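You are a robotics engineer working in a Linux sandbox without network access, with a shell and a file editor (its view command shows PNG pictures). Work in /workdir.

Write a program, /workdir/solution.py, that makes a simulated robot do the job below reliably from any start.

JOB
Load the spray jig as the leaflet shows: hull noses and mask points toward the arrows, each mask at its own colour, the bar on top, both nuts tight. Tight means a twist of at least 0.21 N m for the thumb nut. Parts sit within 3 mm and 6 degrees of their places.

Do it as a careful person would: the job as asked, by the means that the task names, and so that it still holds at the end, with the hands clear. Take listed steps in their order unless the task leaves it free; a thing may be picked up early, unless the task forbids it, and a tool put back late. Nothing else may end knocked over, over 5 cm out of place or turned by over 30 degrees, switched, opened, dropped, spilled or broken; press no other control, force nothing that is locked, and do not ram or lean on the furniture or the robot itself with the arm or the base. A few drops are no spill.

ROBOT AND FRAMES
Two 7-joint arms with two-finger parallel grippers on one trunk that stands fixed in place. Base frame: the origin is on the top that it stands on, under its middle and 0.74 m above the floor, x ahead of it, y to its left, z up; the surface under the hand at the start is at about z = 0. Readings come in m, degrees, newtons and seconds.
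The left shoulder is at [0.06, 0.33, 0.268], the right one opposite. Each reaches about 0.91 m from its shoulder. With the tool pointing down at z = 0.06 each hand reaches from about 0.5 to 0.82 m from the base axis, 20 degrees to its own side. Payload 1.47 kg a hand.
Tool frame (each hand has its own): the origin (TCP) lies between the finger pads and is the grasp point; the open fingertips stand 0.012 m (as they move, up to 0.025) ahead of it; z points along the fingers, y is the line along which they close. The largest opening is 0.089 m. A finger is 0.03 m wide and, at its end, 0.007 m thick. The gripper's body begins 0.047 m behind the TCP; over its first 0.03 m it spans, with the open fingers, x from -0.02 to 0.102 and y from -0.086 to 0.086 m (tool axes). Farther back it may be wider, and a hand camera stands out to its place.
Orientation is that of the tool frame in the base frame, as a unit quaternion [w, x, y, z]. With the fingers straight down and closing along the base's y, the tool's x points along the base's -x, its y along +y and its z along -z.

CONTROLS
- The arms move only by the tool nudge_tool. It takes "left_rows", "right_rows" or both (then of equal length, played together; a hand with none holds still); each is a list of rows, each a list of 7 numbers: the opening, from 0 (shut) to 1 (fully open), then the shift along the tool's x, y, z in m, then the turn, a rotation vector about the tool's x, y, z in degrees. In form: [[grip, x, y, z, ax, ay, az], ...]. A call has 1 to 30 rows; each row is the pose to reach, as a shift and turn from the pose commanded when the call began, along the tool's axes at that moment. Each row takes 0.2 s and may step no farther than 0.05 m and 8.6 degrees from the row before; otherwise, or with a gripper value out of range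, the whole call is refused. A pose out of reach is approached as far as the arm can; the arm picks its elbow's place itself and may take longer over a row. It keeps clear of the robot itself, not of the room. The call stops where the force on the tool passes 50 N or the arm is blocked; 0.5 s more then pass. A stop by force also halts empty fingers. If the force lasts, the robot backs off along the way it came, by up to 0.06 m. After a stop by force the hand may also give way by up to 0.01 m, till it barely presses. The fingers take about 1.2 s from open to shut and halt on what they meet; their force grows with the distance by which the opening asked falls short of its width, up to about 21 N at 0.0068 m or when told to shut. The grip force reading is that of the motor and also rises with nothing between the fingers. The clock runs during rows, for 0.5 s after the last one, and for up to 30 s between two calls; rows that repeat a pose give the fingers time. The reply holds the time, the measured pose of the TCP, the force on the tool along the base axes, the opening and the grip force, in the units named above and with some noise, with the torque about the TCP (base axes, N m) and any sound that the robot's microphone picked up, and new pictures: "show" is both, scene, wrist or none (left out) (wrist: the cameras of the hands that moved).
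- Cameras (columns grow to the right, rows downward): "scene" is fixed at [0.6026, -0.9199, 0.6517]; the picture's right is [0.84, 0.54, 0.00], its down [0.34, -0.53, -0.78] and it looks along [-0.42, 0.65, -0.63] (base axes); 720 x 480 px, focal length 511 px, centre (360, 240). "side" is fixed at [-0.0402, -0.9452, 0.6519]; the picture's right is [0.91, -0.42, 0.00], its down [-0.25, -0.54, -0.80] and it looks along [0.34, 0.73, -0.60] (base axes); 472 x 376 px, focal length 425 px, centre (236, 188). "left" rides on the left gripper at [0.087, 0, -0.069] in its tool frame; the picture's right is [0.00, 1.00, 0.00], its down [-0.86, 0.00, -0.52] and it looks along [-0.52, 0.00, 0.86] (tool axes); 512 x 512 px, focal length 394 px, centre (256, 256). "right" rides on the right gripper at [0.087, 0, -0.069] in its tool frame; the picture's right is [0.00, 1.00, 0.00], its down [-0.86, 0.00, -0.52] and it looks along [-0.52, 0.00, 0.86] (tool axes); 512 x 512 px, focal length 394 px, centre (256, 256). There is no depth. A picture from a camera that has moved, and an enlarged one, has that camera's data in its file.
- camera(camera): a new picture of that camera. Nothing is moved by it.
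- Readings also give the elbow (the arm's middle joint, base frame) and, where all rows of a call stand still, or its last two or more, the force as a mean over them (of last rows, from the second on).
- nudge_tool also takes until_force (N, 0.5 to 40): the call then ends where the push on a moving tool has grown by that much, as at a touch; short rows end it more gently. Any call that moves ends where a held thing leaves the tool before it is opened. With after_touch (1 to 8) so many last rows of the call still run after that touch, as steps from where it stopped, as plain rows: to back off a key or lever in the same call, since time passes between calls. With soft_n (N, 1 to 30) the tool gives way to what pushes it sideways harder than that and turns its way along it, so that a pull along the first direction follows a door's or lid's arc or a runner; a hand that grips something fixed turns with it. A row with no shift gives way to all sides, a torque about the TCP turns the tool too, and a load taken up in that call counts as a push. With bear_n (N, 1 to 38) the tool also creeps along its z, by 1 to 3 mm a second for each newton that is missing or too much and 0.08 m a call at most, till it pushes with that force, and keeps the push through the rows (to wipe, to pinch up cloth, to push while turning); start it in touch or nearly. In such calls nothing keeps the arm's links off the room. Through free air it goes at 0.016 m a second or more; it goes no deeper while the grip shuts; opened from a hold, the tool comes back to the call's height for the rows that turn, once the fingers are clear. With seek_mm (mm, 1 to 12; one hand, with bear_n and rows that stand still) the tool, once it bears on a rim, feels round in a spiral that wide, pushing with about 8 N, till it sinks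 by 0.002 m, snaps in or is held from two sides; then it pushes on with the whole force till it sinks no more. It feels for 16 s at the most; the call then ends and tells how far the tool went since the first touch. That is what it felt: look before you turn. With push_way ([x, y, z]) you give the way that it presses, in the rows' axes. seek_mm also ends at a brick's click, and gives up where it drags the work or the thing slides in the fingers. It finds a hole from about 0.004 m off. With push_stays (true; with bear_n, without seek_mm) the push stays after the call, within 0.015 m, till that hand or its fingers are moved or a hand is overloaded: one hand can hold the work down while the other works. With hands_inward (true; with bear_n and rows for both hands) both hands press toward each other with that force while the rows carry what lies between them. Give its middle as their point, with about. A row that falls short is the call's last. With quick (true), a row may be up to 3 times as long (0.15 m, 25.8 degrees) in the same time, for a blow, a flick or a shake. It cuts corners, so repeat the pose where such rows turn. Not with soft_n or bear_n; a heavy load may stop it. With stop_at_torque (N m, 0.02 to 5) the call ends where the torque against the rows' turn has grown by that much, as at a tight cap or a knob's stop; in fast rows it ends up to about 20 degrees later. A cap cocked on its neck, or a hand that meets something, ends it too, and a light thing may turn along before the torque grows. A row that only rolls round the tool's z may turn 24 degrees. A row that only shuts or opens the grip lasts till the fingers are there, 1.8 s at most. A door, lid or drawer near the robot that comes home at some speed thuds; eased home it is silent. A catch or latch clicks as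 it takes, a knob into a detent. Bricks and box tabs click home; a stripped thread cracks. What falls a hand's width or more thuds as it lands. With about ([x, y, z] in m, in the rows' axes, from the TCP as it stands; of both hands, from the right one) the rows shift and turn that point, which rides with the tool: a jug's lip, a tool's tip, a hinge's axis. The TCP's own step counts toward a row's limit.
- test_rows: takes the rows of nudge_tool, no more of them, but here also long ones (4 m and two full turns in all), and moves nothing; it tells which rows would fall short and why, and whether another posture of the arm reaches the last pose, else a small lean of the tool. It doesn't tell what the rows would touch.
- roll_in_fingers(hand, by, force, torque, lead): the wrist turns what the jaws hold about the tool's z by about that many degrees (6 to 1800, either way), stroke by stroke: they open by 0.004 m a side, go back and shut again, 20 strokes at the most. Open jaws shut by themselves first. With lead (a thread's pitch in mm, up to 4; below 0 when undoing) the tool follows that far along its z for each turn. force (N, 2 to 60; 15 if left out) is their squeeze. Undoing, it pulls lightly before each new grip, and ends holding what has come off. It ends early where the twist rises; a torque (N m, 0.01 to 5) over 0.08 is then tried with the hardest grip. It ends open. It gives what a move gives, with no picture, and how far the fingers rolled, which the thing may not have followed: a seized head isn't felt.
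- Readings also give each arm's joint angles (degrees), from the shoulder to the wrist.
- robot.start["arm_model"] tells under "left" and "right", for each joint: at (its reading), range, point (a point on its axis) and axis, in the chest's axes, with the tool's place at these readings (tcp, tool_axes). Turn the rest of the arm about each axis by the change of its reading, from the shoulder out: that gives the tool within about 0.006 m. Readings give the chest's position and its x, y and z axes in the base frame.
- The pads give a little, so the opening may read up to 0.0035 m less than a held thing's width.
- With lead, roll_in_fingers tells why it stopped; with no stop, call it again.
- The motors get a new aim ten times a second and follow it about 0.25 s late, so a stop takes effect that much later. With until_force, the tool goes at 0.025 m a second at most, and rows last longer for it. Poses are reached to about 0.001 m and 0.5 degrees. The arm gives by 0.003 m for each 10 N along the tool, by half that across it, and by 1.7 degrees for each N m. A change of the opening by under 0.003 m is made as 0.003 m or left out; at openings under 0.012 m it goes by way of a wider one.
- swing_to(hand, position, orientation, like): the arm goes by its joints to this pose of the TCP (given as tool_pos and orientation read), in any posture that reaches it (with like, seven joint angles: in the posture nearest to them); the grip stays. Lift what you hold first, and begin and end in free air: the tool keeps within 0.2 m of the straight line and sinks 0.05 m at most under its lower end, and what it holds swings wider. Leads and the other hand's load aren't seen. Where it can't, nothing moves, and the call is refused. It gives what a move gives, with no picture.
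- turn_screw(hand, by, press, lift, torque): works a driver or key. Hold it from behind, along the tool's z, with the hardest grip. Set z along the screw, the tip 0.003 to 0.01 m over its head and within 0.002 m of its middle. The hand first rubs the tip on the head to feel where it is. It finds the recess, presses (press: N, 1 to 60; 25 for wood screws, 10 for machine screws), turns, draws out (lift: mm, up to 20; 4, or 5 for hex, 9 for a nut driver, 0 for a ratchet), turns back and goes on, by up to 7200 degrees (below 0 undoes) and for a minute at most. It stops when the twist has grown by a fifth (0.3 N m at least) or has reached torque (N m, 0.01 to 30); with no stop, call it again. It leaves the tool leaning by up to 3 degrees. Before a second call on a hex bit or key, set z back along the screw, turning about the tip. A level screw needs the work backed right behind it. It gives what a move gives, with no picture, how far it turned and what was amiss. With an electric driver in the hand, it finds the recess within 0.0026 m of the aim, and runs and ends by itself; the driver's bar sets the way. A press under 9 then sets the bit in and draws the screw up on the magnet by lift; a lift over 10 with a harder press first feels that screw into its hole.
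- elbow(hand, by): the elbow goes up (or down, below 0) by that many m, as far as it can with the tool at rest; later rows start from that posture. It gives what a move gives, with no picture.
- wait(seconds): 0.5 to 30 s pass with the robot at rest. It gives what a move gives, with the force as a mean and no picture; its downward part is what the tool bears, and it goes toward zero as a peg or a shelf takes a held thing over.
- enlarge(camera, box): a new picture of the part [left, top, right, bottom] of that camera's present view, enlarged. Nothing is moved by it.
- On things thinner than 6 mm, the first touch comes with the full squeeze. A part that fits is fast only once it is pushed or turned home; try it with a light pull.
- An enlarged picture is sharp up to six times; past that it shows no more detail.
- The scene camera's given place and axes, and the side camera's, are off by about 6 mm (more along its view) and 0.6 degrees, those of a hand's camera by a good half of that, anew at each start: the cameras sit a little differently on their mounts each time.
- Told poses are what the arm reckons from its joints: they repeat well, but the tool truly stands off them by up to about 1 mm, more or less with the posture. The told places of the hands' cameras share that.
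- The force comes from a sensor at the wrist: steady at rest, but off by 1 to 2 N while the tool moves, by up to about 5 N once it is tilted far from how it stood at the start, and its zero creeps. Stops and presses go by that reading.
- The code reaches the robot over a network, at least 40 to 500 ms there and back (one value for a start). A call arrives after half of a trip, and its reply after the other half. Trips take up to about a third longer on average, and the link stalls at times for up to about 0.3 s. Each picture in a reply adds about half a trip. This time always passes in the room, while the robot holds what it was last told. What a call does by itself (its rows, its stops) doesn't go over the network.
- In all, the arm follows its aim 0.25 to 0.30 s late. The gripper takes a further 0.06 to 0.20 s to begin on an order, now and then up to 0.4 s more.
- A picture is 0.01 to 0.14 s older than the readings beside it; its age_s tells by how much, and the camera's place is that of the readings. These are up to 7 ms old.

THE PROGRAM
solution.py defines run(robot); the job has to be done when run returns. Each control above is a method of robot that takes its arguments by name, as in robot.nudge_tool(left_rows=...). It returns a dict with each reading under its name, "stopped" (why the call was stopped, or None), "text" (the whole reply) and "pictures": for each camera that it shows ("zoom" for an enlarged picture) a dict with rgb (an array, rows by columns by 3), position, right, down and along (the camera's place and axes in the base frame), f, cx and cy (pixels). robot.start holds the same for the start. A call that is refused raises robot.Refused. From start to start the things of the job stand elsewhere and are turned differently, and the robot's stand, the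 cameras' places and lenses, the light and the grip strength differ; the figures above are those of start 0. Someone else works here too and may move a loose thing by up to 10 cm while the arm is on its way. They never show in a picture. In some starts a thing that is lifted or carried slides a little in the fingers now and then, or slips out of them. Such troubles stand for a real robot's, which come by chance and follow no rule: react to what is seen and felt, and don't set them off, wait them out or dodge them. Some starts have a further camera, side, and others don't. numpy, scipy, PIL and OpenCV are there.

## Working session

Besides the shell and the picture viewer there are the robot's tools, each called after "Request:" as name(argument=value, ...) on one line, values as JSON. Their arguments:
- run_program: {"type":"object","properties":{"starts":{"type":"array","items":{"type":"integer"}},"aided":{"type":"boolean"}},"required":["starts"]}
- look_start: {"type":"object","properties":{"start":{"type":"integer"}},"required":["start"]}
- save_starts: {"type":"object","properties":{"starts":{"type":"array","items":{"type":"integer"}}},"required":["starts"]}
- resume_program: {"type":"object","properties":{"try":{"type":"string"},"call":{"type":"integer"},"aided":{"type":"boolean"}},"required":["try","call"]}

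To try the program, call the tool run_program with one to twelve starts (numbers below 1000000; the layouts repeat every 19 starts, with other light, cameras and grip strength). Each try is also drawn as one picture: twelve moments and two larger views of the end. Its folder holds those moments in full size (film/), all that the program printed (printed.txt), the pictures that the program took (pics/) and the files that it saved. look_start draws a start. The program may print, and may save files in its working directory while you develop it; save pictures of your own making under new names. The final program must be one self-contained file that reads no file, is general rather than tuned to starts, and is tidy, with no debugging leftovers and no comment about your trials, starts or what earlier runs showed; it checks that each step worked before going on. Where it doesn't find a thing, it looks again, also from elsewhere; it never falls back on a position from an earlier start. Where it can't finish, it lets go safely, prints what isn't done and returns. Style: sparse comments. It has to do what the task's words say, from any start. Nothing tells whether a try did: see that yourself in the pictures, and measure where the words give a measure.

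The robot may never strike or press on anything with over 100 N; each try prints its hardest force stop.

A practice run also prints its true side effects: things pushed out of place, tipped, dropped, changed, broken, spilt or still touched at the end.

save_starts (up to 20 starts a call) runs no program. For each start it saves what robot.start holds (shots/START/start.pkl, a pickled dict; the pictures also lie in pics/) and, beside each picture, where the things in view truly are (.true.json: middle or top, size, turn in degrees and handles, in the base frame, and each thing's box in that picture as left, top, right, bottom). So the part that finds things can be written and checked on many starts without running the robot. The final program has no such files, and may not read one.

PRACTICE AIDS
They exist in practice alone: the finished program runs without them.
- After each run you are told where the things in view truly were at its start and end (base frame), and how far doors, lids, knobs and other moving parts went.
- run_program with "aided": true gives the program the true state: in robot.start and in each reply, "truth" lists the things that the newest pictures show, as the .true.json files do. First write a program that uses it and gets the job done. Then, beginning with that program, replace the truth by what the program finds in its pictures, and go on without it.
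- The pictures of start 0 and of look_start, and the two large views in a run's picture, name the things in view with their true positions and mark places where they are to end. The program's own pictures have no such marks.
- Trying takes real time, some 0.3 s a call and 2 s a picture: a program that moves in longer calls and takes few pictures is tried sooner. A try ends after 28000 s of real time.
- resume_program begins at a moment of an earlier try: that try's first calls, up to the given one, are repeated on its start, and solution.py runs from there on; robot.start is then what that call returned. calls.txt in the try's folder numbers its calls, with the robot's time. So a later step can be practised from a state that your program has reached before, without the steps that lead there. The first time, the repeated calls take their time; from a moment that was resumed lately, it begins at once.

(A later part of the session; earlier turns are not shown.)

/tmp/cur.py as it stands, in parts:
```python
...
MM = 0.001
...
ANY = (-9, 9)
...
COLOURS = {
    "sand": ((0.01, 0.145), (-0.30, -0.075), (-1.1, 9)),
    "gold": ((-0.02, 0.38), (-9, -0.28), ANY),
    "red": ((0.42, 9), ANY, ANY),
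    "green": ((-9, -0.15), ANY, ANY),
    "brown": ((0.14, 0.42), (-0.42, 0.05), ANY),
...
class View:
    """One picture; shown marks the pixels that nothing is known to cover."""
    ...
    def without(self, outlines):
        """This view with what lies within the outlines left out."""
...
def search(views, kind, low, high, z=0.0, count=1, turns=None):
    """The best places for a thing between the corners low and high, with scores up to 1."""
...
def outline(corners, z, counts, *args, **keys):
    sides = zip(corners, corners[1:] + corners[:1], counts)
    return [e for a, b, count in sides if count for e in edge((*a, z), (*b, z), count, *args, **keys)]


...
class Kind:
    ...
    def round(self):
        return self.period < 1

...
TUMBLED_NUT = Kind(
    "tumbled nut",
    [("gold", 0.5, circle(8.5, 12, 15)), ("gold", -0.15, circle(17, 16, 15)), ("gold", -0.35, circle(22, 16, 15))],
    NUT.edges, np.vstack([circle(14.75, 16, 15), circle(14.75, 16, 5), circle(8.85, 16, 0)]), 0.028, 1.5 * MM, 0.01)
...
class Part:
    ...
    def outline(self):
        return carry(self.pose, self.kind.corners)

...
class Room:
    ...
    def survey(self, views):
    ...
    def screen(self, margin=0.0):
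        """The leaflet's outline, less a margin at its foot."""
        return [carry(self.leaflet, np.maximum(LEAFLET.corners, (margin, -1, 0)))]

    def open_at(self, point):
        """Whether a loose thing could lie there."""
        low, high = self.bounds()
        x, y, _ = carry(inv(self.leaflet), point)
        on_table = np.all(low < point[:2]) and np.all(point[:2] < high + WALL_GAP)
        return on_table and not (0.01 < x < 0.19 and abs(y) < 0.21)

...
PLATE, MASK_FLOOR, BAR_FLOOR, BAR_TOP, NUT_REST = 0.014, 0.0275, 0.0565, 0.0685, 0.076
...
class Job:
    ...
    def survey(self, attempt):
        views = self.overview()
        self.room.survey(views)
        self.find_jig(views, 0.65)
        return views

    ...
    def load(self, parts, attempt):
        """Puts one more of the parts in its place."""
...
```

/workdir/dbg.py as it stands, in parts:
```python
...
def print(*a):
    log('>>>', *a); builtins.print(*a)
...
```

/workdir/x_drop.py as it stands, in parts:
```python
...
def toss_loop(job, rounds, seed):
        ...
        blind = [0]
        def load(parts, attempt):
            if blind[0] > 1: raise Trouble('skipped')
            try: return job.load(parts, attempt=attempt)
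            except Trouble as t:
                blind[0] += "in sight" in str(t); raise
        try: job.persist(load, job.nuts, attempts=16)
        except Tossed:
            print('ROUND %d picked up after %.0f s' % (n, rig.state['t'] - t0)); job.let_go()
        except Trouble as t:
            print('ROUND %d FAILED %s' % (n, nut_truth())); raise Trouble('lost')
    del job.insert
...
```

Request:
run_program(starts=[217,218,219,220,221,222], aided=true)

```text
start 217: the program ran to its end; ended at 1433 s after 812 calls; force stops 0; side effects: none; picture: runs/081_start217/film.png
truly, at the start (base frame, m): spray jig middle [0.262, 0.03, 0.041], turned -90.0 degrees; plain sand casting middle [0.427, 0.451, 0.011], turned 103.0 degrees; green spray mask middle [0.276, -0.38, 0.015], turned -82.0 degrees; plain sand casting middle [0.281, 0.28, 0.011], turned -92.0 degrees; brown spray mask middle [0.281, -0.192, 0.015], turned -78.0 degrees; plain sand casting middle [0.22, 0.528, 0.011], turned 114.0 degrees; white spray mask middle [0.266, -0.288, 0.015], turned 89.0 degrees; clamp bar middle [0.378, 0.06, 0.006], turned -88.0 degrees; thumb nut middle [0.383, 0.261, 0.008], turned -106.0 degrees; thumb nut middle [0.398, -0.161, 0.008], turned 12.0 degrees; spray jig leaflet middle [0.565, 0.03, 0.133], turned -90.0 degrees; green paint jar middle [0.606, -0.29, 0.036], turned -102.0 degrees; brown paint jar middle [0.618, -0.365, 0.036], turned -88.0 degrees; white paint jar middle [0.606, -0.44, 0.036], turned -74.0 degrees
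truly, at the end (base frame, m): spray jig middle [0.262, 0.03, 0.041], turned -90.0 degrees; plain sand casting middle [0.272, -0.059, 0.025], turned -90.0 degrees; green spray mask middle [0.267, 0.121, 0.042], turned -89.0 degrees; plain sand casting middle [0.27, 0.03, 0.025], turned -90.0 degrees; brown spray mask middle [0.267, 0.03, 0.042], turned -90.0 degrees; plain sand casting middle [0.271, 0.12, 0.025], turned -90.0 degrees; white spray mask middle [0.268, -0.06, 0.042], turned -89.0 degrees; clamp bar middle [0.267, 0.029, 0.063], turned -90.0 degrees; thumb nut middle [0.266, 0.178, 0.076], turned -119.0 degrees; thumb nut middle [0.145, -0.315, 0.008], turned -129.0 degrees
ROUND 3 FAILED [(array([266., 178.,  76.]), 0), (array([ 145., -315.,    8.]), 0)]
Giving up lost
undone ['nut not in place']

start 218: the program ran to its end; ended at 925 s after 445 calls; force stops 0; side effects: none; picture: runs/081_start218/film.png
truly, at the start (base frame, m): spray jig middle [0.212, -0.02, 0.041], turned -90.0 degrees; plain sand casting middle [0.06, 0.168, 0.011], turned -71.0 degrees; green spray mask middle [0.151, -0.488, 0.015], turned -169.0 degrees; plain sand casting middle [0.188, 0.278, 0.011], turned -11.0 degrees; brown spray mask middle [0.181, -0.237, 0.015], turned -87.0 degrees; plain sand casting middle [0.214, 0.472, 0.011], turned -18.0 degrees; white spray mask middle [0.22, -0.374, 0.015], turned -89.0 degrees; clamp bar middle [0.333, -0.037, 0.006], turned -92.0 degrees; thumb nut middle [0.405, 0.294, 0.008], turned 173.0 degrees; thumb nut middle [0.278, -0.306, 0.008], turned -120.0 degrees; spray jig leaflet middle [0.478, 0.02, 0.133], turned -89.0 degrees; white paint jar middle [0.556, -0.49, 0.036], turned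 -74.0 degrees; brown paint jar middle [0.568, -0.415, 0.036], turned -88.0 degrees; green paint jar middle [0.556, -0.34, 0.036], turned -102.0 degrees
truly, at the end (base frame, m): spray jig middle [0.212, -0.02, 0.041], turned -90.0 degrees; plain sand casting middle [0.222, -0.02, 0.025], turned -90.0 degrees; green spray mask middle [0.217, 0.07, 0.042], turned -90.0 degrees; plain sand casting middle [0.221, 0.07, 0.025], turned -89.0 degrees; brown spray mask middle [0.218, -0.02, 0.042], turned -90.0 degrees; plain sand casting middle [0.222, -0.11, 0.025], turned -90.0 degrees; white spray mask middle [0.218, -0.11, 0.042], turned -90.0 degrees; clamp bar middle [0.217, -0.02, 0.063], turned -90.0 degrees; thumb nut middle [0.259, 0.086, 0.046], turned -8.0 degrees; thumb nut middle [0.217, -0.168, 0.076], turned -135.0 degrees
ROUND 2 FAILED [(array([259.,  86.,  46.]), 1), (array([ 217., -168.,   76.]), 0)]
Giving up lost
undone ['nut not in place']

start 219: the program ran to its end; ended at 1115 s after 594 calls; force stops 0; side effects: none; picture: runs/081_start219/film.png
truly, at the start (base frame, m): spray jig middle [0.312, 0.03, 0.041], turned -90.0 degrees; plain sand casting middle [0.352, 0.24, 0.011], turned 95.0 degrees; green spray mask middle [0.456, -0.343, 0.015], turned 129.0 degrees; plain sand casting middle [0.316, 0.338, 0.011], turned -139.0 degrees; brown spray mask middle [0.25, -0.197, 0.015], turned -102.0 degrees; plain sand casting middle [0.529, 0.376, 0.011], turned 111.0 degrees; white spray mask middle [0.299, -0.323, 0.015], turned 112.0 degrees; clamp bar middle [0.433, -0.033, 0.006], turned -94.0 degrees; thumb nut middle [0.465, 0.203, 0.008], turned 53.0 degrees; thumb nut middle [0.509, -0.229,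 0.008], turned 105.0 degrees; spray jig leaflet middle [0.615, 0.03, 0.133], turned -90.0 degrees; green paint jar middle [0.656, -0.29, 0.036], turned -102.0 degrees; brown paint jar middle [0.668, -0.365, 0.036], turned -88.0 degrees; white paint jar middle [0.656, -0.44, 0.036], turned -74.0 degrees
truly, at the end (base frame, m): spray jig middle [0.312, 0.03, 0.041], turned -90.0 degrees; plain sand casting middle [0.322, 0.12, 0.025], turned -90.0 degrees; green spray mask middle [0.318, 0.12, 0.042], turned -90.0 degrees; plain sand casting middle [0.321, 0.03, 0.025], turned -90.0 degrees; brown spray mask middle [0.317, 0.03, 0.042], turned -90.0 degrees; plain sand casting middle [0.321, -0.06, 0.025], turned -90.0 degrees; white spray mask middle [0.317, -0.06, 0.042], turned -90.0 degrees; clamp bar middle [0.317, 0.03, 0.063], turned -90.0 degrees; thumb nut middle [0.317, 0.178, 0.076], turned 38.0 degrees; thumb nut middle [0.311, -0.08, 0.076], turned 62.0 degrees
ROUND 3 FAILED [(array([317., 178.,  76.]), 0), (array([311., -80.,  76.]), 180)]
Giving up lost
undone ['nut not in place']

start 220: the program ran to its end; ended at 1024 s after 476 calls; force stops 0; side effects: none; picture: runs/081_start220/film.png
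truly, at the start (base frame, m): spray jig middle [0.284, 0.174, 0.041], turned -94.0 degrees; plain sand casting middle [0.46, 0.542, 0.011], turned -121.0 degrees; green spray mask middle [0.309, -0.285, 0.015], turned -132.0 degrees; plain sand casting middle [0.312, 0.435, 0.011], turned -121.0 degrees; brown spray mask middle [0.286, -0.056, 0.015], turned -80.0 degrees; plain sand casting middle [0.172, 0.441, 0.011], turned -53.0 degrees; white spray mask middle [0.352, -0.156, 0.015], turned 71.0 degrees; clamp bar middle [0.487, 0.159, 0.006], turned -90.0 degrees; thumb nut middle [0.435, 0.441, 0.008], turned -55.0 degrees; thumb nut middle [0.424, -0.031, 0.008], turned -123.0 degrees; spray jig leaflet middle [0.622, 0.187, 0.133], turned -90.0 degrees; green paint jar middle [0.656, -0.14, 0.036], turned -102.0 degrees; brown paint jar middle [0.668, -0.215, 0.036], turned -88.0 degrees
truly, at the end (base frame, m): spray jig middle [0.284, 0.174, 0.041], turned -94.0 degrees; plain sand casting middle [0.286, 0.083, 0.025], turned -94.0 degrees; green spray mask middle [0.295, 0.264, 0.042], turned -94.0 degrees; plain sand casting middle [0.292, 0.173, 0.025], turned -94.0 degrees; brown spray mask middle [0.289, 0.173, 0.042], turned -94.0 degrees; plain sand casting middle [0.299, 0.263, 0.025], turned -94.0 degrees; white spray mask middle [0.283, 0.083, 0.042], turned -94.0 degrees; clamp bar middle [0.29, 0.174, 0.063], turned -94.0 degrees; thumb nut middle [0.279, 0.026, 0.076], turned -163.0 degrees; thumb nut middle [-1.99, 0.342, -0.725], turned 29.0 degrees
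ROUND 3 FAILED [(array([279.,  26.,  76.]), 0), (array([-1990.,   342.,  -725.]), 89)]
Giving up lost
undone ['nut not in place']

start 221: the program ran to its end; ended at 2577 s after 1293 calls; force stops 0; side effects: none; picture: runs/081_start221/film.png
truly, at the start (base frame, m): spray jig middle [0.312, 0.18, 0.041], turned -90.0 degrees; plain sand casting middle [0.219, 0.428, 0.011], turned -11.0 degrees; green spray mask middle [0.459, -0.307, 0.015], turned 130.0 degrees; plain sand casting middle [0.483, 0.531, 0.011], turned -51.0 degrees; brown spray mask middle [0.255, -0.051, 0.015], turned 87.0 degrees; plain sand casting middle [0.336, 0.555, 0.011], turned -90.0 degrees; white spray mask middle [0.365, -0.169, 0.015], turned 91.0 degrees; clamp bar middle [0.441, 0.18, 0.006], turned -90.0 degrees; thumb nut middle [0.336, 0.441, 0.008], turned -161.0 degrees; thumb nut middle [0.575, -0.058, 0.008], turned -115.0 degrees; spray jig leaflet middle [0.591, 0.211, 0.133], turned -83.0 degrees; green paint jar middle [0.656, -0.14, 0.036], turned -102.0 degrees; brown paint jar middle [0.668, -0.215, 0.036], turned -88.0 degrees
truly, at the end (base frame, m): spray jig middle [0.312, 0.18, 0.041], turned -90.0 degrees; plain sand casting middle [0.321, 0.18, 0.025], turned -90.0 degrees; green spray mask middle [0.317, 0.27, 0.042], turned -90.0 degrees; plain sand casting middle [0.321, 0.27, 0.025], turned -90.0 degrees; brown spray mask middle [0.317, 0.18, 0.042], turned -90.0 degrees; plain sand casting middle [0.322, 0.09, 0.025], turned -90.0 degrees; white spray mask middle [0.318, 0.09, 0.042], turned -89.0 degrees; clamp bar middle [0.316, 0.181, 0.063], turned -90.0 degrees; thumb nut middle [0.317, 0.328, 0.076],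 turned -178.0 degrees; thumb nut middle [-0.021, -0.271, 0.015], turned -150.0 degrees
Giving up fasten failed 14 times
undone ['nut not in place']

start 222: the program ran to its end; ended at 1877 s after 938 calls; force stops 0; side effects: jig nut1 was dropped, not set down; picture: runs/081_start222/film.png
truly, at the start (base frame, m): spray jig middle [0.235, 0.068, 0.041], turned -99.0 degrees; plain sand casting middle [0.296, 0.321, 0.011], turned -87.0 degrees; green spray mask middle [0.293, -0.367, 0.015], turned 48.0 degrees; plain sand casting middle [0.299, 0.422, 0.011], turned 84.0 degrees; brown spray mask middle [0.351, -0.161, 0.015], turned -88.0 degrees; plain sand casting middle [0.374, 0.52, 0.011], turned -56.0 degrees; white spray mask middle [0.202, -0.235, 0.015], turned 91.0 degrees; clamp bar middle [0.396, 0.16, 0.006], turned 91.0 degrees; thumb nut middle [0.397, 0.374, 0.008], turned 47.0 degrees; thumb nut middle [0.395, -0.232, 0.008], turned -53.0 degrees; spray jig leaflet middle [0.59, 0.097, 0.133], turned -99.0 degrees; green paint jar middle [0.656, -0.24, 0.036], turned -102.0 degrees; brown paint jar middle [0.668, -0.315, 0.036], turned -88.0 degrees; white paint jar middle [0.656, -0.39, 0.036], turned -74.0 degrees
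truly, at the end (base frame, m): spray jig middle [0.235, 0.069, 0.041], turned -99.0 degrees; plain sand casting middle [0.244, 0.067, 0.025], turned -99.0 degrees; green spray mask middle [0.253, 0.157, 0.042], turned -99.0 degrees; plain sand casting middle [0.257, 0.156, 0.025], turned -99.0 degrees; brown spray mask middle [0.24, 0.067, 0.042], turned -99.0 degrees; plain sand casting middle [0.23, -0.022, 0.025], turned -99.0 degrees; white spray mask middle [0.226, -0.022, 0.042], turned -99.0 degrees; clamp bar middle [0.24, 0.068, 0.063], turned 81.0 degrees; thumb nut middle [0.262, 0.214, 0.076], turned 23.0 degrees; thumb nut middle [0.217, -0.078, 0.076], turned -38.0 degrees
undone []
```

```bash
cd /workdir; cp final_v3.py solution.py; for d in runs/081_*; do echo == $d; grep "TOSSED\|ROUND" $d/log.txt | sed 's/array//g; s/picked up after//; s/>>> //; s/(\(\[[^]]*, *76\.\]\)), 0)//; s/  */ /g' | cut -c1-110 | awk '/TOSSED/{printf "%s", $0; next}{print " | " $0}'; done; grep -h ">>>" runs/081_*/log.txt | grep -v "ROUND\|skipped" | cut -c1-90 | sort | uniq -c | sort -rn | head -24
```

```text
== runs/081_start217
TOSSED near [ 262. -137. 160.] [(, (([130., -25., 8.]), 180)] | ROUND 0 38 s
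TOSSED near [287. -77. 156.] [(, (([454., 2., 8.]), 0)] | ROUND 1 173 s
TOSSED near [ 255. -136. 151.] [(, (([ 145., -315., 8.]), 0)] | ROUND 2 97 s
 | ROUND 3 FAILED [(, (([ 145., -315., 8.]), 0)]
== runs/081_start218
TOSSED near [230. 116. 157.] [(([271., 197., 8.]), 0), (] | ROUND 0 30 s
TOSSED stud [213. 126. 166.] [(([259., 86., 46.]), 1), (] | ROUND 1 47 s
 | ROUND 2 FAILED [(([259., 86., 46.]), 1), (]
== runs/081_start219
TOSSED way [ 429. -248. 155.] [(, (([ 429., -249., 136.]), 2)] | ROUND 0 27 s
TOSSED near [ 292. -104. 154.] [(, (([ 238., -103., 22.]), 180)] | ROUND 1 147 s
TOSSED stud [ 315. -115. 159.] [(, (([311., -80., 76.]), 180)] | ROUND 2 100 s
 | ROUND 3 FAILED [(, (([311., -80., 76.]), 180)]
== runs/081_start220
TOSSED way [316. 477. 150.] [(, (([160., 622., 8.]), 0)] | ROUND 0 32 s
TOSSED way [365. 309. 163.] [(, (([411., 326., 8.]), 0)] | ROUND 1 55 s
TOSSED near [282. 342. 164.] [(, (([-1665., 361., -725.]), 90)] | ROUND 2 47 s
 | ROUND 3 FAILED [(, (([-1990., 342., -725.]), 89)]
== runs/081_start221
TOSSED way [ 437. -109. 152.] [(, (([499., -86., 9.]), 176)] | ROUND 0 37 s
TOSSED near [328. 18. 151.] [(, (([ 630., -309., 15.]), 90)] | ROUND 1 106 s
TOSSED way [452. -72. 159.] [(, (([ 544., -117., 8.]), 180)] | ROUND 2 247 s
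TOSSED near [334. 6. 164.] [(, (([390., -54., 8.]), 0)] | ROUND 3 101 s
TOSSED way [451. -66. 161.] [(, (([413., -70., 8.]), 0)] | ROUND 4 48 s
TOSSED near [306. 20. 150.] [(, (([ 177., -122., 15.]), 90)] | ROUND 5 51 s
TOSSED stud [317. 38. 153.] [(, (([ -18., -269., 15.]), 90)] | ROUND 6 214 s
== runs/081_start222
TOSSED way [ 325. -116. 154.] [(, (([ 382., -102., 8.]), 180)] | ROUND 0 33 s
TOSSED near [206. -63. 151.] [(, (([176., -80., 22.]), 180)] | ROUND 1 112 s
TOSSED way [ 337. -171. 159.] [(, (([ 141., -114., 14.]), 150)] | ROUND 2 131 s
TOSSED way [ 354. -179. 165.] [(, (([ 128., -120., 8.]), 180)] | ROUND 3 123 s
TOSSED near [249. -47. 156.] [(, (([ 197., -116., 17.]), 118)] | ROUND 4 144 s
TOSSED near [256. -92. 156.] [(, (([ 197., -133., 8.]), 180)] | ROUND 5 125 s
TOSSED stud [220. -72. 156.] [(, (([226., -56., 76.]), 0)] | ROUND 6 133 s
     14 >>> fasten: the nut isn't in sight
     13 >>> load: the upturned nut lies otherwise than planned for
     11 >>> load: the nut had to be turned over
      6 >>> load: the right hand fell short
      6 >>> load: the nut isn't in sight
      6 >>> load: the left hand fell short
      5 >>> undone ['nut not in place']
      4 >>> Giving up lost
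      3 >>> load: the nut had to be laid anew
      3 >>> load: swing_to was refused: it found no way there; nothing moved
      2 >>> load: stopped in row 4 (right hand): the held thing left the tool; the commanded pose 
      1 >>> undone []
      1 >>> load: the tumbled nut lies otherwise than planned for
      1 >>> load: the tumbled nut isn't where it was
      1 >>> load: the nut isn't where it was
      1 >>> load: the hull lies otherwise than planned for
      1 >>> load: the grip on the hull is wrong
      1 >>> load: stopped in row 6 (right hand): the held thing left the tool; the commanded pose 
      1 >>> load: stopped in row 6 (left hand): the held thing left the tool; the commanded pose i
      1 >>> load: stopped (left hand): the held thing left the tool; the commanded pose is now the
      1 >>> load: no free way for the left arm
      1 >>> fasten: the tumbled nut isn't where it was
      1 >>> fasten: the nut lies otherwise than planned for
      1 >>> fasten: the nut had to be laid anew
```

```bash
cd /workdir; cmp solution.py final_v3.py && echo "solution == final_v3"; export OMP_NUM_THREADS=1 OPENBLAS_NUM_THREADS=1; cat src/*.py > /tmp/cur.py; cat > t81.py <<'E'
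exec(open('t80.py').read().split("cases={")[0])
import re,sys
from multiprocessing import Pool
def events(run):
    F=sorted(glob.glob(f'runs/{run}/v*.pkl'),key=lambda f:int(f.split('/v')[-1][:-4])); D=[pickle.load(open(f,'rb')) for f in F]
    job=Job(P)
    for d in D: job.eyes[d['hand']].error,job.eyes[d['hand']].cast=d['error'],d['cast']
    V=lambda d:View(job.eyes[d['hand']],d['pic'],d['state'][d['hand']+'_tool_pos'],d['state'][d['hand']+'_width'])
    job.room.survey([V(d) for d in D[:4]])
    L=open(f'runs/{run}/log.txt').read().split('\n')
    for i,l in enumerate(L):
        if l.startswith('TOSSED'):
            n=int(next(x for x in L[i:] if x.startswith('#')).split()[0][1:]); k=next(j for j,d in enumerate(D) if d['n']>n)
            d=D[min(k+3,len(D)-1)]; job.jig=d['jig']
            for p,(nm,pose,grip,seat) in zip(job.parts,d['parts']): p.pose,p.grip,p.seat=pose,grip,seat
            loose=[x for x in job.nuts if x.seat is None]
            if not loose: continue
            nut=loose[0]; nut.pose=None; other=next(x for x in job.nuts if x is not nut)
            T=[t for e in D[k:k+4] for t in e['state'].get('truth') or [] if 'nut' in t['name'] and 'centre' in t and np.linalg.norm(np.array(t['centre'][:2])-other.pose[:2,3])>.01]
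            if T: yield job,nut,other,[V(e).without(job.room.screen(.02)) for e in D[k:k+4]],np.array(T[-1]['centre']),T[-1].get('tilt')
def one(run):
    out=[]
    for job,nut,other,views,p,tilt in events(run):
        if not job.room.open_at(p) or p[2]<0: continue
        z=max(0,p[2]-(.015 if 30<tilt<150 else .0075)); row=[]
        for lim in (None,-.6,-.7,-.8,-.9):
            k=copy(TUMBLED_NUT); excl=[other.outline()]
            if lim is None: excl+=[m.outline() for m in job.masks.values()]
            else: COLOURS['brass']=((-.02,.45),(-9,lim),ANY); k.spots=[('brass',w,q) for _,w,q in k.spots]
            W=[v.without(excl) for v in views]
            t=search(W,k,p[:2]-.012,p[:2]+.012,z)[0][0]
            f=max([s for h in (PLATE,.04,.0685) for s,pl in search(W,k,job.jig[:2,3]-(.11,.19),job.jig[:2,3]+(.11,.19),h,3) if np.linalg.norm(pl[:2,3]-p[:2])>.05]+[0])
            row+=[t,f]
        out.append((run,p,tilt,row))
    return out
if __name__=='__main__':
    R=[r for rs in Pool(4).map(one,[d[5:] for d in sorted(glob.glob('runs/07[57]_*')+glob.glob('runs/081_*'))]) for r in rs]
    M=np.array([r[3] for r in R]); np.set_printoptions(precision=2)
    print(len(R)); print('true  p5',np.percentile(M[:,::2],5,axis=0),'p25',np.percentile(M[:,::2],25,axis=0),'below .5',(M[:,::2]<.5).sum(0)); print('false max',M[:,1::2].max(0),'p90',np.percentile(M[:,1::2],90,axis=0))
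    for r in R:
        if min(r[3][::2][:4])<.55: print(r[0],np.round(r[1]/MM),r[2],np.array(r[3][::2]))
E
nproc; time python3 t81.py
```

```text
solution == final_v3
1
87
true  p5 [0.69 0.5  0.4  0.26 0.14] p25 [0.85 0.79 0.66 0.5  0.21] below .5 [ 1  5 12 23 72]
false max [0.4  0.4  0.38 0.38 0.38] p90 [0.39 0.37 0.37 0.37 0.37]
075_start201 [616. 784.  15.] 90 [0.97 0.67 0.63 0.49 0.47]
075_start201 [159. 124.   8.] 0 [0.88 0.99 0.97 0.53 0.23]
075_start202 [259. 392.  15.] 90 [0.97 0.56 0.51 0.36 0.3 ]
075_start203 [494. 195.  15.] 90 [1.   0.77 0.65 0.54 0.4 ]
075_start204 [445. 258.  15.] 90 [0.77 0.48 0.37 0.29 0.16]
075_start204 [ 371. -423.    8.] 180 [0.94 1.   1.   0.5  0.27]
075_start206 [350. 759.  15.] 90 [0.93 0.54 0.5  0.42 0.31]
075_start206 [216. 179.  15.] 90 [0.97 0.56 0.46 0.24 0.18]
075_start207 [343. 784.  15.] 90 [0.85 0.62 0.51 0.49 0.42]
075_start208 [445.  -1.  15.] 90 [0.97 0.61 0.51 0.38 0.29]
075_start208 [ 543. -253.   15.] 90 [0.8  0.51 0.42 0.32 0.2 ]
075_start208 [271. -51.   8.] 180 [0.86 0.94 0.93 0.5  0.31]
077_start212 [557. 731.  15.] 90 [0.98 0.86 0.71 0.54 0.45]
077_start212 [210. 161.  29.] 90 [0.83 0.81 0.66 0.46 0.42]
077_start213 [350. 783.  15.] 90 [0.96 0.63 0.57 0.49 0.34]
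077_start213 [375. 309.  22.] 180 [0.81 0.93 0.9  0.38 0.33]
077_start214 [194. 302.  15.] 90 [1.   0.7  0.51 0.41 0.22]
077_start214 [ 513. -578.   15.] 90 [0.78 0.55 0.47 0.35 0.15]
077_start215 [410. 316.  15.] 90 [0.74 0.47 0.4  0.25 0.15]
077_start215 [290. 317.  22.] 0 [0.86 0.8  0.49 0.29 0.23]
077_start215 [221. 648.  15.] 90 [0.74 0.51 0.41 0.3  0.17]
077_start216 [306. 312.  76.] 0 [0.68 0.68 0.51 0.12 0.05]
077_start216 [265. 297.  29.] 90 [0.59 0.52 0.36 0.22 0.05]
081_start218 [271. 197.   8.] 0 [0.85 0.39 0.33 0.24 0.17]
081_start218 [259.  86.  46.] 1 [0.22 0.49 0.47 0.35 0.25]
081_start220 [411. 326.   8.] 0 [0.95 1.   0.99 0.49 0.16]
081_start221 [ -21. -271.   15.] 90 [0.56 0.42 0.37 0.29 0.26]
081_start222 [ 382. -102.    8.] 180 [0.92 0.98 0.91 0.52 0.32]
real	2m34.110s
user	4m21.509s
sys	0m16.990s
```

```bash
cd /workdir; ls; cat build.sh; cat lint.py; wc -l src/*; cmp solution.py final_v3.py && echo same
```

```text
__pycache__
base.py
build.sh
caps.py
dbg.py
dev.py
devfit.py
e1.py
e10.py
e11.py
e12.py
e13.py
e14.py
e2.py
e3.py
e4.py
e5.py
e6.py
e7.py
e8.py
e9.py
ed.py
explore_base.py
final_v1.py
final_v2.py
final_v3.py
geo.py
kin.py
lay.py
lg.sh
lib.py
lint.py
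main.py
main_mech.py
mont.py
moved.py
o0.txt
o1.txt
pics
runs
shots
solution.py
src
src_v1
src_v2
src_v3
src_v4
src_v5
src_v6
src_v7
start0
summ.py
sup.py
t1.py
t10.py
t11.py
t12.py
t13.py
t14.py
t15.py
t16.py
t17.py
t18.py
t19.py
t2.py
t20.py
t21.py
t22.py
t23.py
t24.py
t25.py
t26.py
t27.py
t28.py
t29.py
t3.py
t30.py
t31.py
t32.py
t33.py
t34.py
t35.py
t36.py
t37.py
t38.py
t39.py
t4.py
t40.py
t41.py
t42.py
t43.py
t44.py
t45.py
t46.py
t47.py
t48.py
t49.py
t5.py
t50.py
t51.py
t52.py
t53.py
t54.py
t55.py
t56.py
t6.py
t60.py
t61.py
t62.py
t63.py
t64.py
t65.py
t66.py
t67.py
t68.py
t7.py
t70.py
t71.py
t72.py
t73.py
t74.py
t75.py
t76.py
t77.py
t78.py
t79.py
t8.py
t80.py
t81.py
t9.py
t_kin.py
tight.py
v
vw.py
x1.py
x2.py
x_drop.py
x_flip.py
x_foot.py
x_lean.py
x_probe.py
x_resume.py
x_toss.py
x_touch.py
x_undo.py
#!/bin/bash
cd /workdir
if [ "$1" = "final" ]; then cat src/*.py > solution.py; else cat src/*.py dbg.py $1 > solution.py; fi
python3 -m py_compile solution.py && wc -l solution.py
import ast, re
src = open('/workdir/solution.py').read()
t = ast.parse(src)
print('long', [i + 1 for i, l in enumerate(src.split('\n')) if len(l) > 120])
names = set()
for n in ast.walk(t):
    if isinstance(n, (ast.FunctionDef, ast.ClassDef)): names.add(n.name)
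for n in t.body:
    if isinstance(n, ast.Assign):
        for x in ast.walk(n):
            if isinstance(x, ast.Name) and isinstance(x.ctx, ast.Store): names.add(x.id)
    if isinstance(n, (ast.Import, ast.ImportFrom)):
        for a in n.names: names.add(a.asname or a.name)
print('unused', [k for k in sorted(names) if len(re.findall(r'\b%s\b' % k, src)) < 2])
print([w for w in ('open(', 'pickle', 'truth', 'DBG', 'imwrite', 'save', 'sleep') if w in src])
  104 src/00_head.py
  286 src/10_arm.py
  271 src/20_vision.py
  349 src/25_things.py
   56 src/28_room.py
  187 src/30_rig.py
  822 src/40_job.py
 2075 total
same
```

```bash
cd /workdir; ./build.sh final && python3 lint.py; sed -n 1,400p solution.py
```

```text
2075 solution.py
long []
unused []
[]
"""Loads the spray jig: three hulls, three masks, the clamp bar and two thumb nuts."""
from copy import copy
from dataclasses import dataclass
from itertools import chain, product

import cv2
import numpy as np
from scipy.optimize import least_squares
from scipy.spatial.transform import Rotation

MM = 0.001
DEG = np.pi / 180
HANDS = ("left", "right")


class Trouble(Exception):
    """A step did not work; the caller may try it again another way."""


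class Halt(Trouble):
    """The robot stopped a move by itself."""


# ---------------------------------------------------------------- frames

def turn_about(axis, angle):
    c, s = np.cos(angle), np.sin(angle)
    i, j = (axis + 1) % 3, (axis + 2) % 3
    m = np.zeros(np.shape(angle) + (3, 3))
    m[..., axis, axis] = 1
    m[..., i, i], m[..., i, j], m[..., j, i], m[..., j, j] = c, -s, s, c
    return m


def ry(angle):
    return turn_about(1, angle)


def rz(angle):
    return turn_about(2, angle)


def frame(place=(0, 0, 0), axes=None):
    m = np.eye(4)
    m[:3, 3] = place
    if axes is not None:
        m[:3, :3] = axes
    return m


def flat(x, y, yaw=0.0, z=0.0):
    return frame((x, y, z), rz(yaw))


def small(six):
    return frame(six[:3], Rotation.from_rotvec(six[3:]).as_matrix())


def six_of(m):
    return np.r_[m[:3, 3], Rotation.from_matrix(m[:3, :3]).as_rotvec()]


def inv(m):
    return frame(-m[:3, :3].T @ m[:3, 3], m[:3, :3].T)


def carry(m, points):
    return np.asarray(points) @ m[:3, :3].T + m[:3, 3]


def carry_balls(m, balls):
    return np.c_[carry(m, balls[:, :3]), balls[:, 3]]


def raised(m, dz):
    return frame((0, 0, dz)) @ m


def yaw_of(m):
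    return np.arctan2(m[1, 0], m[0, 0])


def tilt_of(m):
    return np.arccos(np.clip(m[2, 2], -1, 1))


def unit(v):
    return v / np.maximum(np.linalg.norm(v, axis=-1, keepdims=True), 1e-12)


def apart(a, b):
    """Distance and angle between two frames."""
    d = six_of(inv(a) @ b)
    return np.linalg.norm(d[:3]), np.linalg.norm(d[3:])


def fingers_down(x, y, z, yaw):
    """Tool frame with its x, the camera's side, toward yaw."""
    return frame((x, y, z), rz(yaw) @ np.diag([1.0, -1.0, -1.0]))


def other_hand(hand):
    return HANDS[hand == "left"]

# ---------------------------------------------------------------- the arms' shape and reach

FULL_OPENING = 0.0888
WHOLE, PALM, FINGERS = slice(None), slice(8), slice(8, None)

# Outline of the left arm in mm, link by link, as radius and polyline; the right arm mirrors it.
LINKS = (
    (50, ((0, 0, 0), (0, -95, 0), (0, -85, 100), (0, 0, 172))),
    (49, ((0, 0, 172), (0, -20, 232), (52, -20, 293))),
    (48, ((0, -20, 0), (0, 85, 0), (-70, 85, 40), (-77, 80, 115), (-77, 0, 130), (-77, 0, 170))),
    (39, ((0, 0, -170), (0, 65, -70), (0, 70, 0))),
    (43, ((0, 60, 0), (0, -15, 0), (-76, 0, 0), (-76, 0, 105))),
)


def beads(radius, line, spacing):
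    line = np.array(line, float)
    out = [line[:1]]
    for a, b in zip(line, line[1:]):
        out.append(np.linspace(a, b, int(np.ceil(np.linalg.norm(b - a) / spacing)) + 1)[1:])
    out = np.vstack(out)
    return np.c_[out, np.full(len(out), radius)] * MM


def tip_reach(opening):
    """How far the fingertips stand ahead of the TCP."""
    return np.sqrt(0.055 ** 2 - max(0.0, opening / 2 - 0.009) ** 2) - 0.030


def hand_balls(opening):
    w, tip = opening / 2 / MM, tip_reach(opening) / MM
    parts = [beads(27, ((0, -26, -72), (0, 26, -72)), 30), beads(31, ((0, -20, -110), (0, 20, -110)), 40),
             beads(20, ((-32, 0, -88),), 1), beads(19, ((85, 0, -72),), 1), beads(10, ((58, 0, -90),), 1)]
    for s in (-1, 1):
        parts.append(beads(8, ((0, s * (w + 14), tip - 44), (0, s * (47 + 0.73 * w), 1.95 * tip - 92)), 10))
        parts += [beads(7, ((x, s * (w + 3), tip - 7), (x, s * (w + 6), tip - 37)), 15) for x in (-9, 9)]
    return np.vstack(parts)


class Arm:
    """Kinematics of one arm, for many postures at a time."""

    def __init__(self, start, hand):
        model = start["arm_model"][hand]
        chest = frame(start["chest position"])
        moved, points, axes = np.eye(4), [], []
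        for at, point, axis in zip(model["at"], np.array(model["point"]), np.array(model["axis"])):
            points.append(carry(chest @ moved, point))
            axes.append(moved[:3, :3] @ axis)
            back = Rotation.from_rotvec(-unit(axis) * at * DEG).as_matrix()
            moved = moved @ frame(point - back @ point, back)
        tcp = carry(chest @ moved, model["tcp"])
        self.sign = np.sign(np.sum(axes, axis=1))
        self.rest = np.round(moved[:3, :3] @ np.array(model["tool_axes"]).T)
        self.sense = self.sign[6] * self.rest[2, 2]
        self.shoulder = points[1]
        self.upper, self.fore, self.hand = (
            v * (1, 0, 1) for v in (points[3] - points[1], points[5] - points[3], tcp - points[5]))
        self.low, self.high = np.array(model["range"]).T * DEG
        side = np.sign(self.shoulder[1])
        self.links = [beads(r, line, 45) * (1, side, 1, 1) for r, line in LINKS]
        self.column = beads(50, ((0, 0, 25), (0, 0, 230)), 35) + np.r_[self.shoulder[:2], 0, 0]

    def chain(self, q):
        """Origins and axes of the five links and of the tool."""
        t = np.atleast_2d(q) * self.sign
        m2 = rz(t[:, 0]) @ ry(t[:, 1])
        m3 = m2 @ rz(t[:, 2])
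        m4 = m3 @ ry(t[:, 3])
        m5 = m4 @ rz(t[:, 4])
        m6 = m5 @ ry(t[:, 5])
        shoulder = np.broadcast_to(self.shoulder, (len(t), 3))
        elbow = shoulder + m3 @ self.upper
        wrist = elbow + m4 @ self.fore
        return ((shoulder, shoulder, elbow, wrist, wrist, wrist + m6 @ self.hand),
                (m2, m3, m4, m5, m6, m6 @ rz(t[:, 6]) @ self.rest))

    def tool(self, q):
        places, axes = self.chain(q)
        return frame(places[-1][0], axes[-1][0])

    def balls(self, q, hand):
        """Balls that cover each link and the hand."""
        return [np.concatenate([p[:, None] + b[:, :3] @ m.transpose(0, 2, 1),
                                np.broadcast_to(b[:, 3:], (len(p), len(b), 1))], axis=2)
                for p, m, b in zip(*self.chain(q), self.links + [hand])]

    def jacobian(self, q):
        (s, _, e, w, _, p), (m2, m3, m4, m5, m6, tool) = self.chain(q)
        up = np.broadcast_to((0.0, 0.0, 1.0), s.shape)
        axes = np.stack([up, m2[..., 1], m3[..., 2], m4[..., 1], m5[..., 2], m6[..., 1], m6[..., 2]], 1)
        axes = axes * self.sign[:, None]
        levers = p[:, None] - np.stack([s, s, s, e, w, w, p], 1)
        return np.concatenate([np.cross(axes, levers), 0.3 * axes], 2).transpose(0, 2, 1), p, tool

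    def follow(self, q, target, steps=8):
        """Postures reached by the least joint motion to a tool frame, and whether they got there."""
        q = np.array(np.atleast_2d(q))
        for left in [*range(steps, 0, -1), 1, 1]:
            j, p, tool = self.jacobian(q)
            spin = Rotation.from_matrix(target[:3, :3] @ tool.transpose(0, 2, 1)).as_rotvec()
            miss = np.c_[target[:3, 3] - p, 0.3 * spin]
            pull = np.linalg.solve(j @ j.transpose(0, 2, 1) + 1e-5 * np.eye(6), miss[..., None] / left)
            q += np.clip((j.transpose(0, 2, 1) @ pull)[..., 0], -0.4, 0.4)
        return q, np.linalg.norm(miss, axis=1) < MM

    def upright(self, q, height):
        """The nearest postures that hold the fingers straight down, at height or above it."""
        q = np.array(np.atleast_2d(q))
        for _ in range(6):
            j, p, tool = self.jacobian(q)
            j, miss = j[:, 2:5], np.c_[np.maximum(0, height - p[:, 2]), -0.3 * tool[:, 1, 2], 0.3 * tool[:, 0, 2]]
            pull = np.linalg.solve(j @ j.transpose(0, 2, 1) + 1e-4 * np.eye(3), miss[..., None])
            q += np.clip((j.transpose(0, 2, 1) @ pull)[..., 0], -0.4, 0.4)
        return q

    def ease(self, q):
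        """How far postures are from losing a direction of motion."""
        return np.linalg.svd(self.jacobian(q)[0], compute_uv=False)[:, -1]

    def play(self, q):
        return np.minimum(q - self.low, self.high - q).min(-1)

    def postures(self, target, step=5 * DEG):
        """All postures that reach a tool frame, sampled over the last joint."""
        t7 = np.arange(self.low[6], self.high[6], step)
        m6 = target[:3, :3] @ self.rest.T @ rz(-t7)
        span = target[:3, 3] - m6 @ self.hand - self.shoulder
        u, v = np.linalg.norm(self.upper), np.linalg.norm(self.fore)
        cos = ((span ** 2).sum(1) - u * u - v * v) / (2 * u * v)
        t7, m6, span, cos = (a[np.abs(cos) < 1] for a in (t7, m6, span, cos))
        t4 = np.arccos(cos) + np.arctan2(*self.upper[::2]) - np.arctan2(*self.fore[::2])
        inner, span = unit(self.upper + ry(t4) @ self.fore), unit(span)
        y = np.broadcast_to((0.0, 1.0, 0.0), inner.shape)
        own = np.stack([inner, y, np.cross(inner, y)], 1)
        e1 = unit(np.cross((1e-4, 0, 1), span))
        e2 = np.cross(span, e1)
        fore = (own @ ry(t4))[..., 2]
        k0, k1, k2 = ((m6[..., 1] * e).sum(1) for e in (span, e1, e2))
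        cos = -fore[:, 0] * k0 / (fore[:, 2] * np.hypot(k1, k2) + 1e-12)
        found = []
        for way in (-1, 1):
            swivel = (np.arctan2(-k1, k2) + way * np.arccos(np.clip(cos, -1, 1)))[:, None]
            across = np.cos(swivel) * e1 + np.sin(swivel) * e2
            m3 = np.stack([span, across, np.cross(span, across)], 2) @ own
            m = (m3 @ ry(t4)).transpose(0, 2, 1) @ m6
            t5, t6 = np.arctan2(-m[:, 0, 1], m[:, 1, 1]), np.arctan2(-m[:, 2, 0], m[:, 2, 2])
            for s in (-1, 1):
                t = np.c_[np.arctan2(s * m3[:, 1, 2], s * m3[:, 0, 2]), s * np.arccos(np.clip(m3[:, 2, 2], -1, 1)),
                          np.arctan2(s * m3[:, 2, 1], -s * m3[:, 2, 0]), t4, t5, t6, t7]
                found.append(t[np.abs(cos) < 1] * self.sign)
        q = np.vstack(found)
        return q[self.play(q) > 0]


# ---------------------------------------------------------------- free space and paths

TRUNK = np.vstack([beads(45, ((-50, 0, 100), (-90, 0, 850)), 60), beads(55, ((0, 0, 15),), 1),
                   beads(30, ((-110, 0, 80), (45, 0, 80)), 30)])


def ball_gap(a, b):
    p, q = a[..., :3], np.swapaxes(b[..., :3], -1, -2)
    square = (p * p).sum(-1)[..., None] + (q * q).sum(-2)[..., None, :] - 2 * p @ q
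    return (np.sqrt(np.maximum(square, 0)) - a[..., :, None, 3] - b[..., None, :, 3]).min((-1, -2))


def box_gap(balls, boxes):
    gap = np.full(len(balls), np.inf)
    for place, half in boxes:
        out = np.abs(carry(inv(place), balls[..., :3])) - half
        d = np.linalg.norm(np.maximum(out, 0), axis=-1) + np.minimum(out.max(-1), 0)
        gap = np.minimum(gap, (d - balls[..., 3]).min(1))
    return gap


def crowding(gap, least=0.0):
    """The cost of passing something closely."""
    return np.where(gap > least, 200 * np.maximum(0, 0.012 - gap), np.inf)


class Space:
    """What one arm must keep clear of: tall boxes in the room, the rest of the robot, and itself."""

    def __init__(self, arm, boxes, others, columns, hand, checked):
        self.arm, self.boxes, self.others, self.columns = arm, boxes, others, columns
        self.hand, self.checked = hand, checked

    def gaps(self, q, floor=-1.0):
        """Spare clearance of the hand in the room, of the arm, and beyond what the robot keeps from itself."""
        q = np.atleast_2d(q)
        if len(q) > 128 or not len(q):
            return np.hstack([np.zeros((3, 0))] + [self.gaps(q[i:i + 128], floor) for i in range(0, len(q), 128)])
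        root, upper, elbow, fore, wrist, hand = self.arm.balls(q, self.hand)
        links = np.concatenate([root, upper, elbow, fore, wrist], 1)
        outer = np.concatenate([fore, wrist, hand], 1)
        arm = [box_gap(links, self.boxes) - 0.012, 0.5 * (self.arm.play(q) - 3 * DEG),
               (links[..., 2] - links[..., 3]).min(1) - 0.1, (hand[..., 2] - hand[..., 3]).min(1) - floor,
               ball_gap(elbow, self.arm.column), ball_gap(outer, root),
               ball_gap(hand, np.concatenate([upper, elbow], 1)), ball_gap(hand[:, 5:], fore) + 0.005]
        body = [ball_gap(links, self.others) - 0.012, ball_gap(hand, self.others) - 0.012,
                ball_gap(outer, self.columns) - 0.028]
        return np.array([box_gap(hand[:, self.checked], self.boxes), np.min(arm, axis=0), np.min(body, axis=0)])

    def slack(self, q, floor):
        return (self.gaps(q, floor) - ((0.006,), (0,), (0,))).min(0)

    def berth(self, q):
        """How far the TCP keeps from the walls wherever it is high up, where a swing strays most."""
        tcp = self.arm.chain(q)[0][-1]
        return box_gap(np.pad(tcp, ((0, 0), (0, 1)))[:, None], self.boxes)[tcp[:, 2] > 0.46].min(initial=np.inf)

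    def strain(self, q):
        """How undesirable postures are; infinite where they collide."""
        hand, arm, body = self.gaps(q)
        cost = crowding(hand) + 120 * np.maximum(0, 0.035 - arm) + 1.5 * crowding(body + 0.012) + crowding(body, -1)
        cost += 40 * np.maximum(0, 0.09 - self.arm.ease(q)) + 3 * np.maximum(0, 25 * DEG - self.arm.play(q))
        return np.where(arm > 0, cost + 0.25 * (q[:, [0, 2, 4]] ** 2).sum(1), np.inf)

    def trace(self, q, frames):
        """Where postures end up after the tool has gone through frames, and their worst strain on the way."""
        q, worst = np.array(np.atleast_2d(q)), np.zeros(len(np.atleast_2d(q)))
        for target in frames:
            alive = np.flatnonzero(worst < np.inf)
            if not len(alive):
                break
            q[alive], there = self.arm.follow(q[alive], target, 1)
            worst[alive] = np.where(there, np.maximum(worst[alive], self.strain(q[alive])), np.inf)
        return q, worst

    def stands(self, frames):
        """Postures at the first frame from which the tool can go through the rest, where they end, their strain."""
        q = self.arm.postures(frames[0], 10 * DEG)
        ends, worst = self.trace(q, frames)
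        return q[worst < np.inf], ends[worst < np.inf], worst[worst < np.inf]

    def route(self, start, goal, floor, rng, lean=np.pi, tries=300, direct=True):
        """A chain of postures from start to goal whose straight joint moves are free, or None."""
        need = min(0.006, self.slack([start, goal], floor).min() - 0.002)
        berth = min(0.11, self.berth([start, goal]) - 0.005)
        ends = [self.arm.tool(q) for q in (start, goal)]
        top = max(end[2, 3] for end in ends)
        lean = min(np.pi, max(lean, *(np.pi - tilt_of(end) + 2 * DEG for end in ends)))

        def free(a, b):
            q = np.linspace(a, b, int(np.abs(b - a).max() / (2.5 * DEG)) + 2)
            return ((self.arm.chain(q)[1][-1][:, 2, 2] <= -np.cos(lean)).all() and self.berth(q) > berth
                    and all((self.slack(part, floor) > need).all() for part in (q[::5], q)))

        def shortened(path):
            i = 0
            while direct and i < len(path) - 2:
                j = next(j for j in range(len(path) - 1, i, -1) if j == i + 1 or free(path[i], path[j]))
                path, i = path[:i + 1] + path[j:], i + 1
            return path

        if direct and free(start, goal):
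            return [start, goal]
        for lift in (0.01, 0.08, 0.2) if direct else ():
            inner = self.arm.upright(np.linspace(start, goal, 9)[1:-1], top + lift)
            path = [start, *inner, goal]
            if self.slack(inner, floor).min() > need and all(free(a, b) for a, b in zip(path, path[1:])):
                return shortened(path)
        trees = [[(start, None)], [(goal, None)]]
        for n in range(tries):
            aim = start + rng.uniform() * (goal - start) + rng.normal(size=7) * rng.uniform(0.1, 0.9)
            aim = np.clip(aim, self.arm.low, self.arm.high)
            grown = []
            for tree in trees[::1 - 2 * (n % 2)]:
                near = min(tree, key=lambda node: np.linalg.norm(node[0] - aim))
                if not grown:
                    aim = near[0] + (aim - near[0]) * min(1, 0.7 / (np.linalg.norm(aim - near[0]) + 1e-9))
                    aim = self.arm.upright(aim, top)[0] if lean < np.pi else aim
                if not free(near[0], aim):
                    break
                tree.append((aim, near))
                grown.append(tree)
            if len(grown) == 2:
                halves = [[], []]
                for half, tree in zip(halves, trees):
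                    node = tree[-1]
                    while node:
                        half.append(node[0])
                        node = node[1]
                return shortened(halves[0][::-1] + halves[1][1:])
        return None

# ---------------------------------------------------------------- pictures

MOUNT = frame((0.0866, 0, -0.0692), ry(-31.1 * DEG) @ rz(90 * DEG))
ANY = (-9, 9)

# Ranges of log red/green, log blue/green and log brightness, each relative to the table top.
COLOURS = {
    "sand": ((0.01, 0.145), (-0.30, -0.075), (-1.1, 9)),
    "gold": ((-0.02, 0.38), (-9, -0.28), ANY),
```

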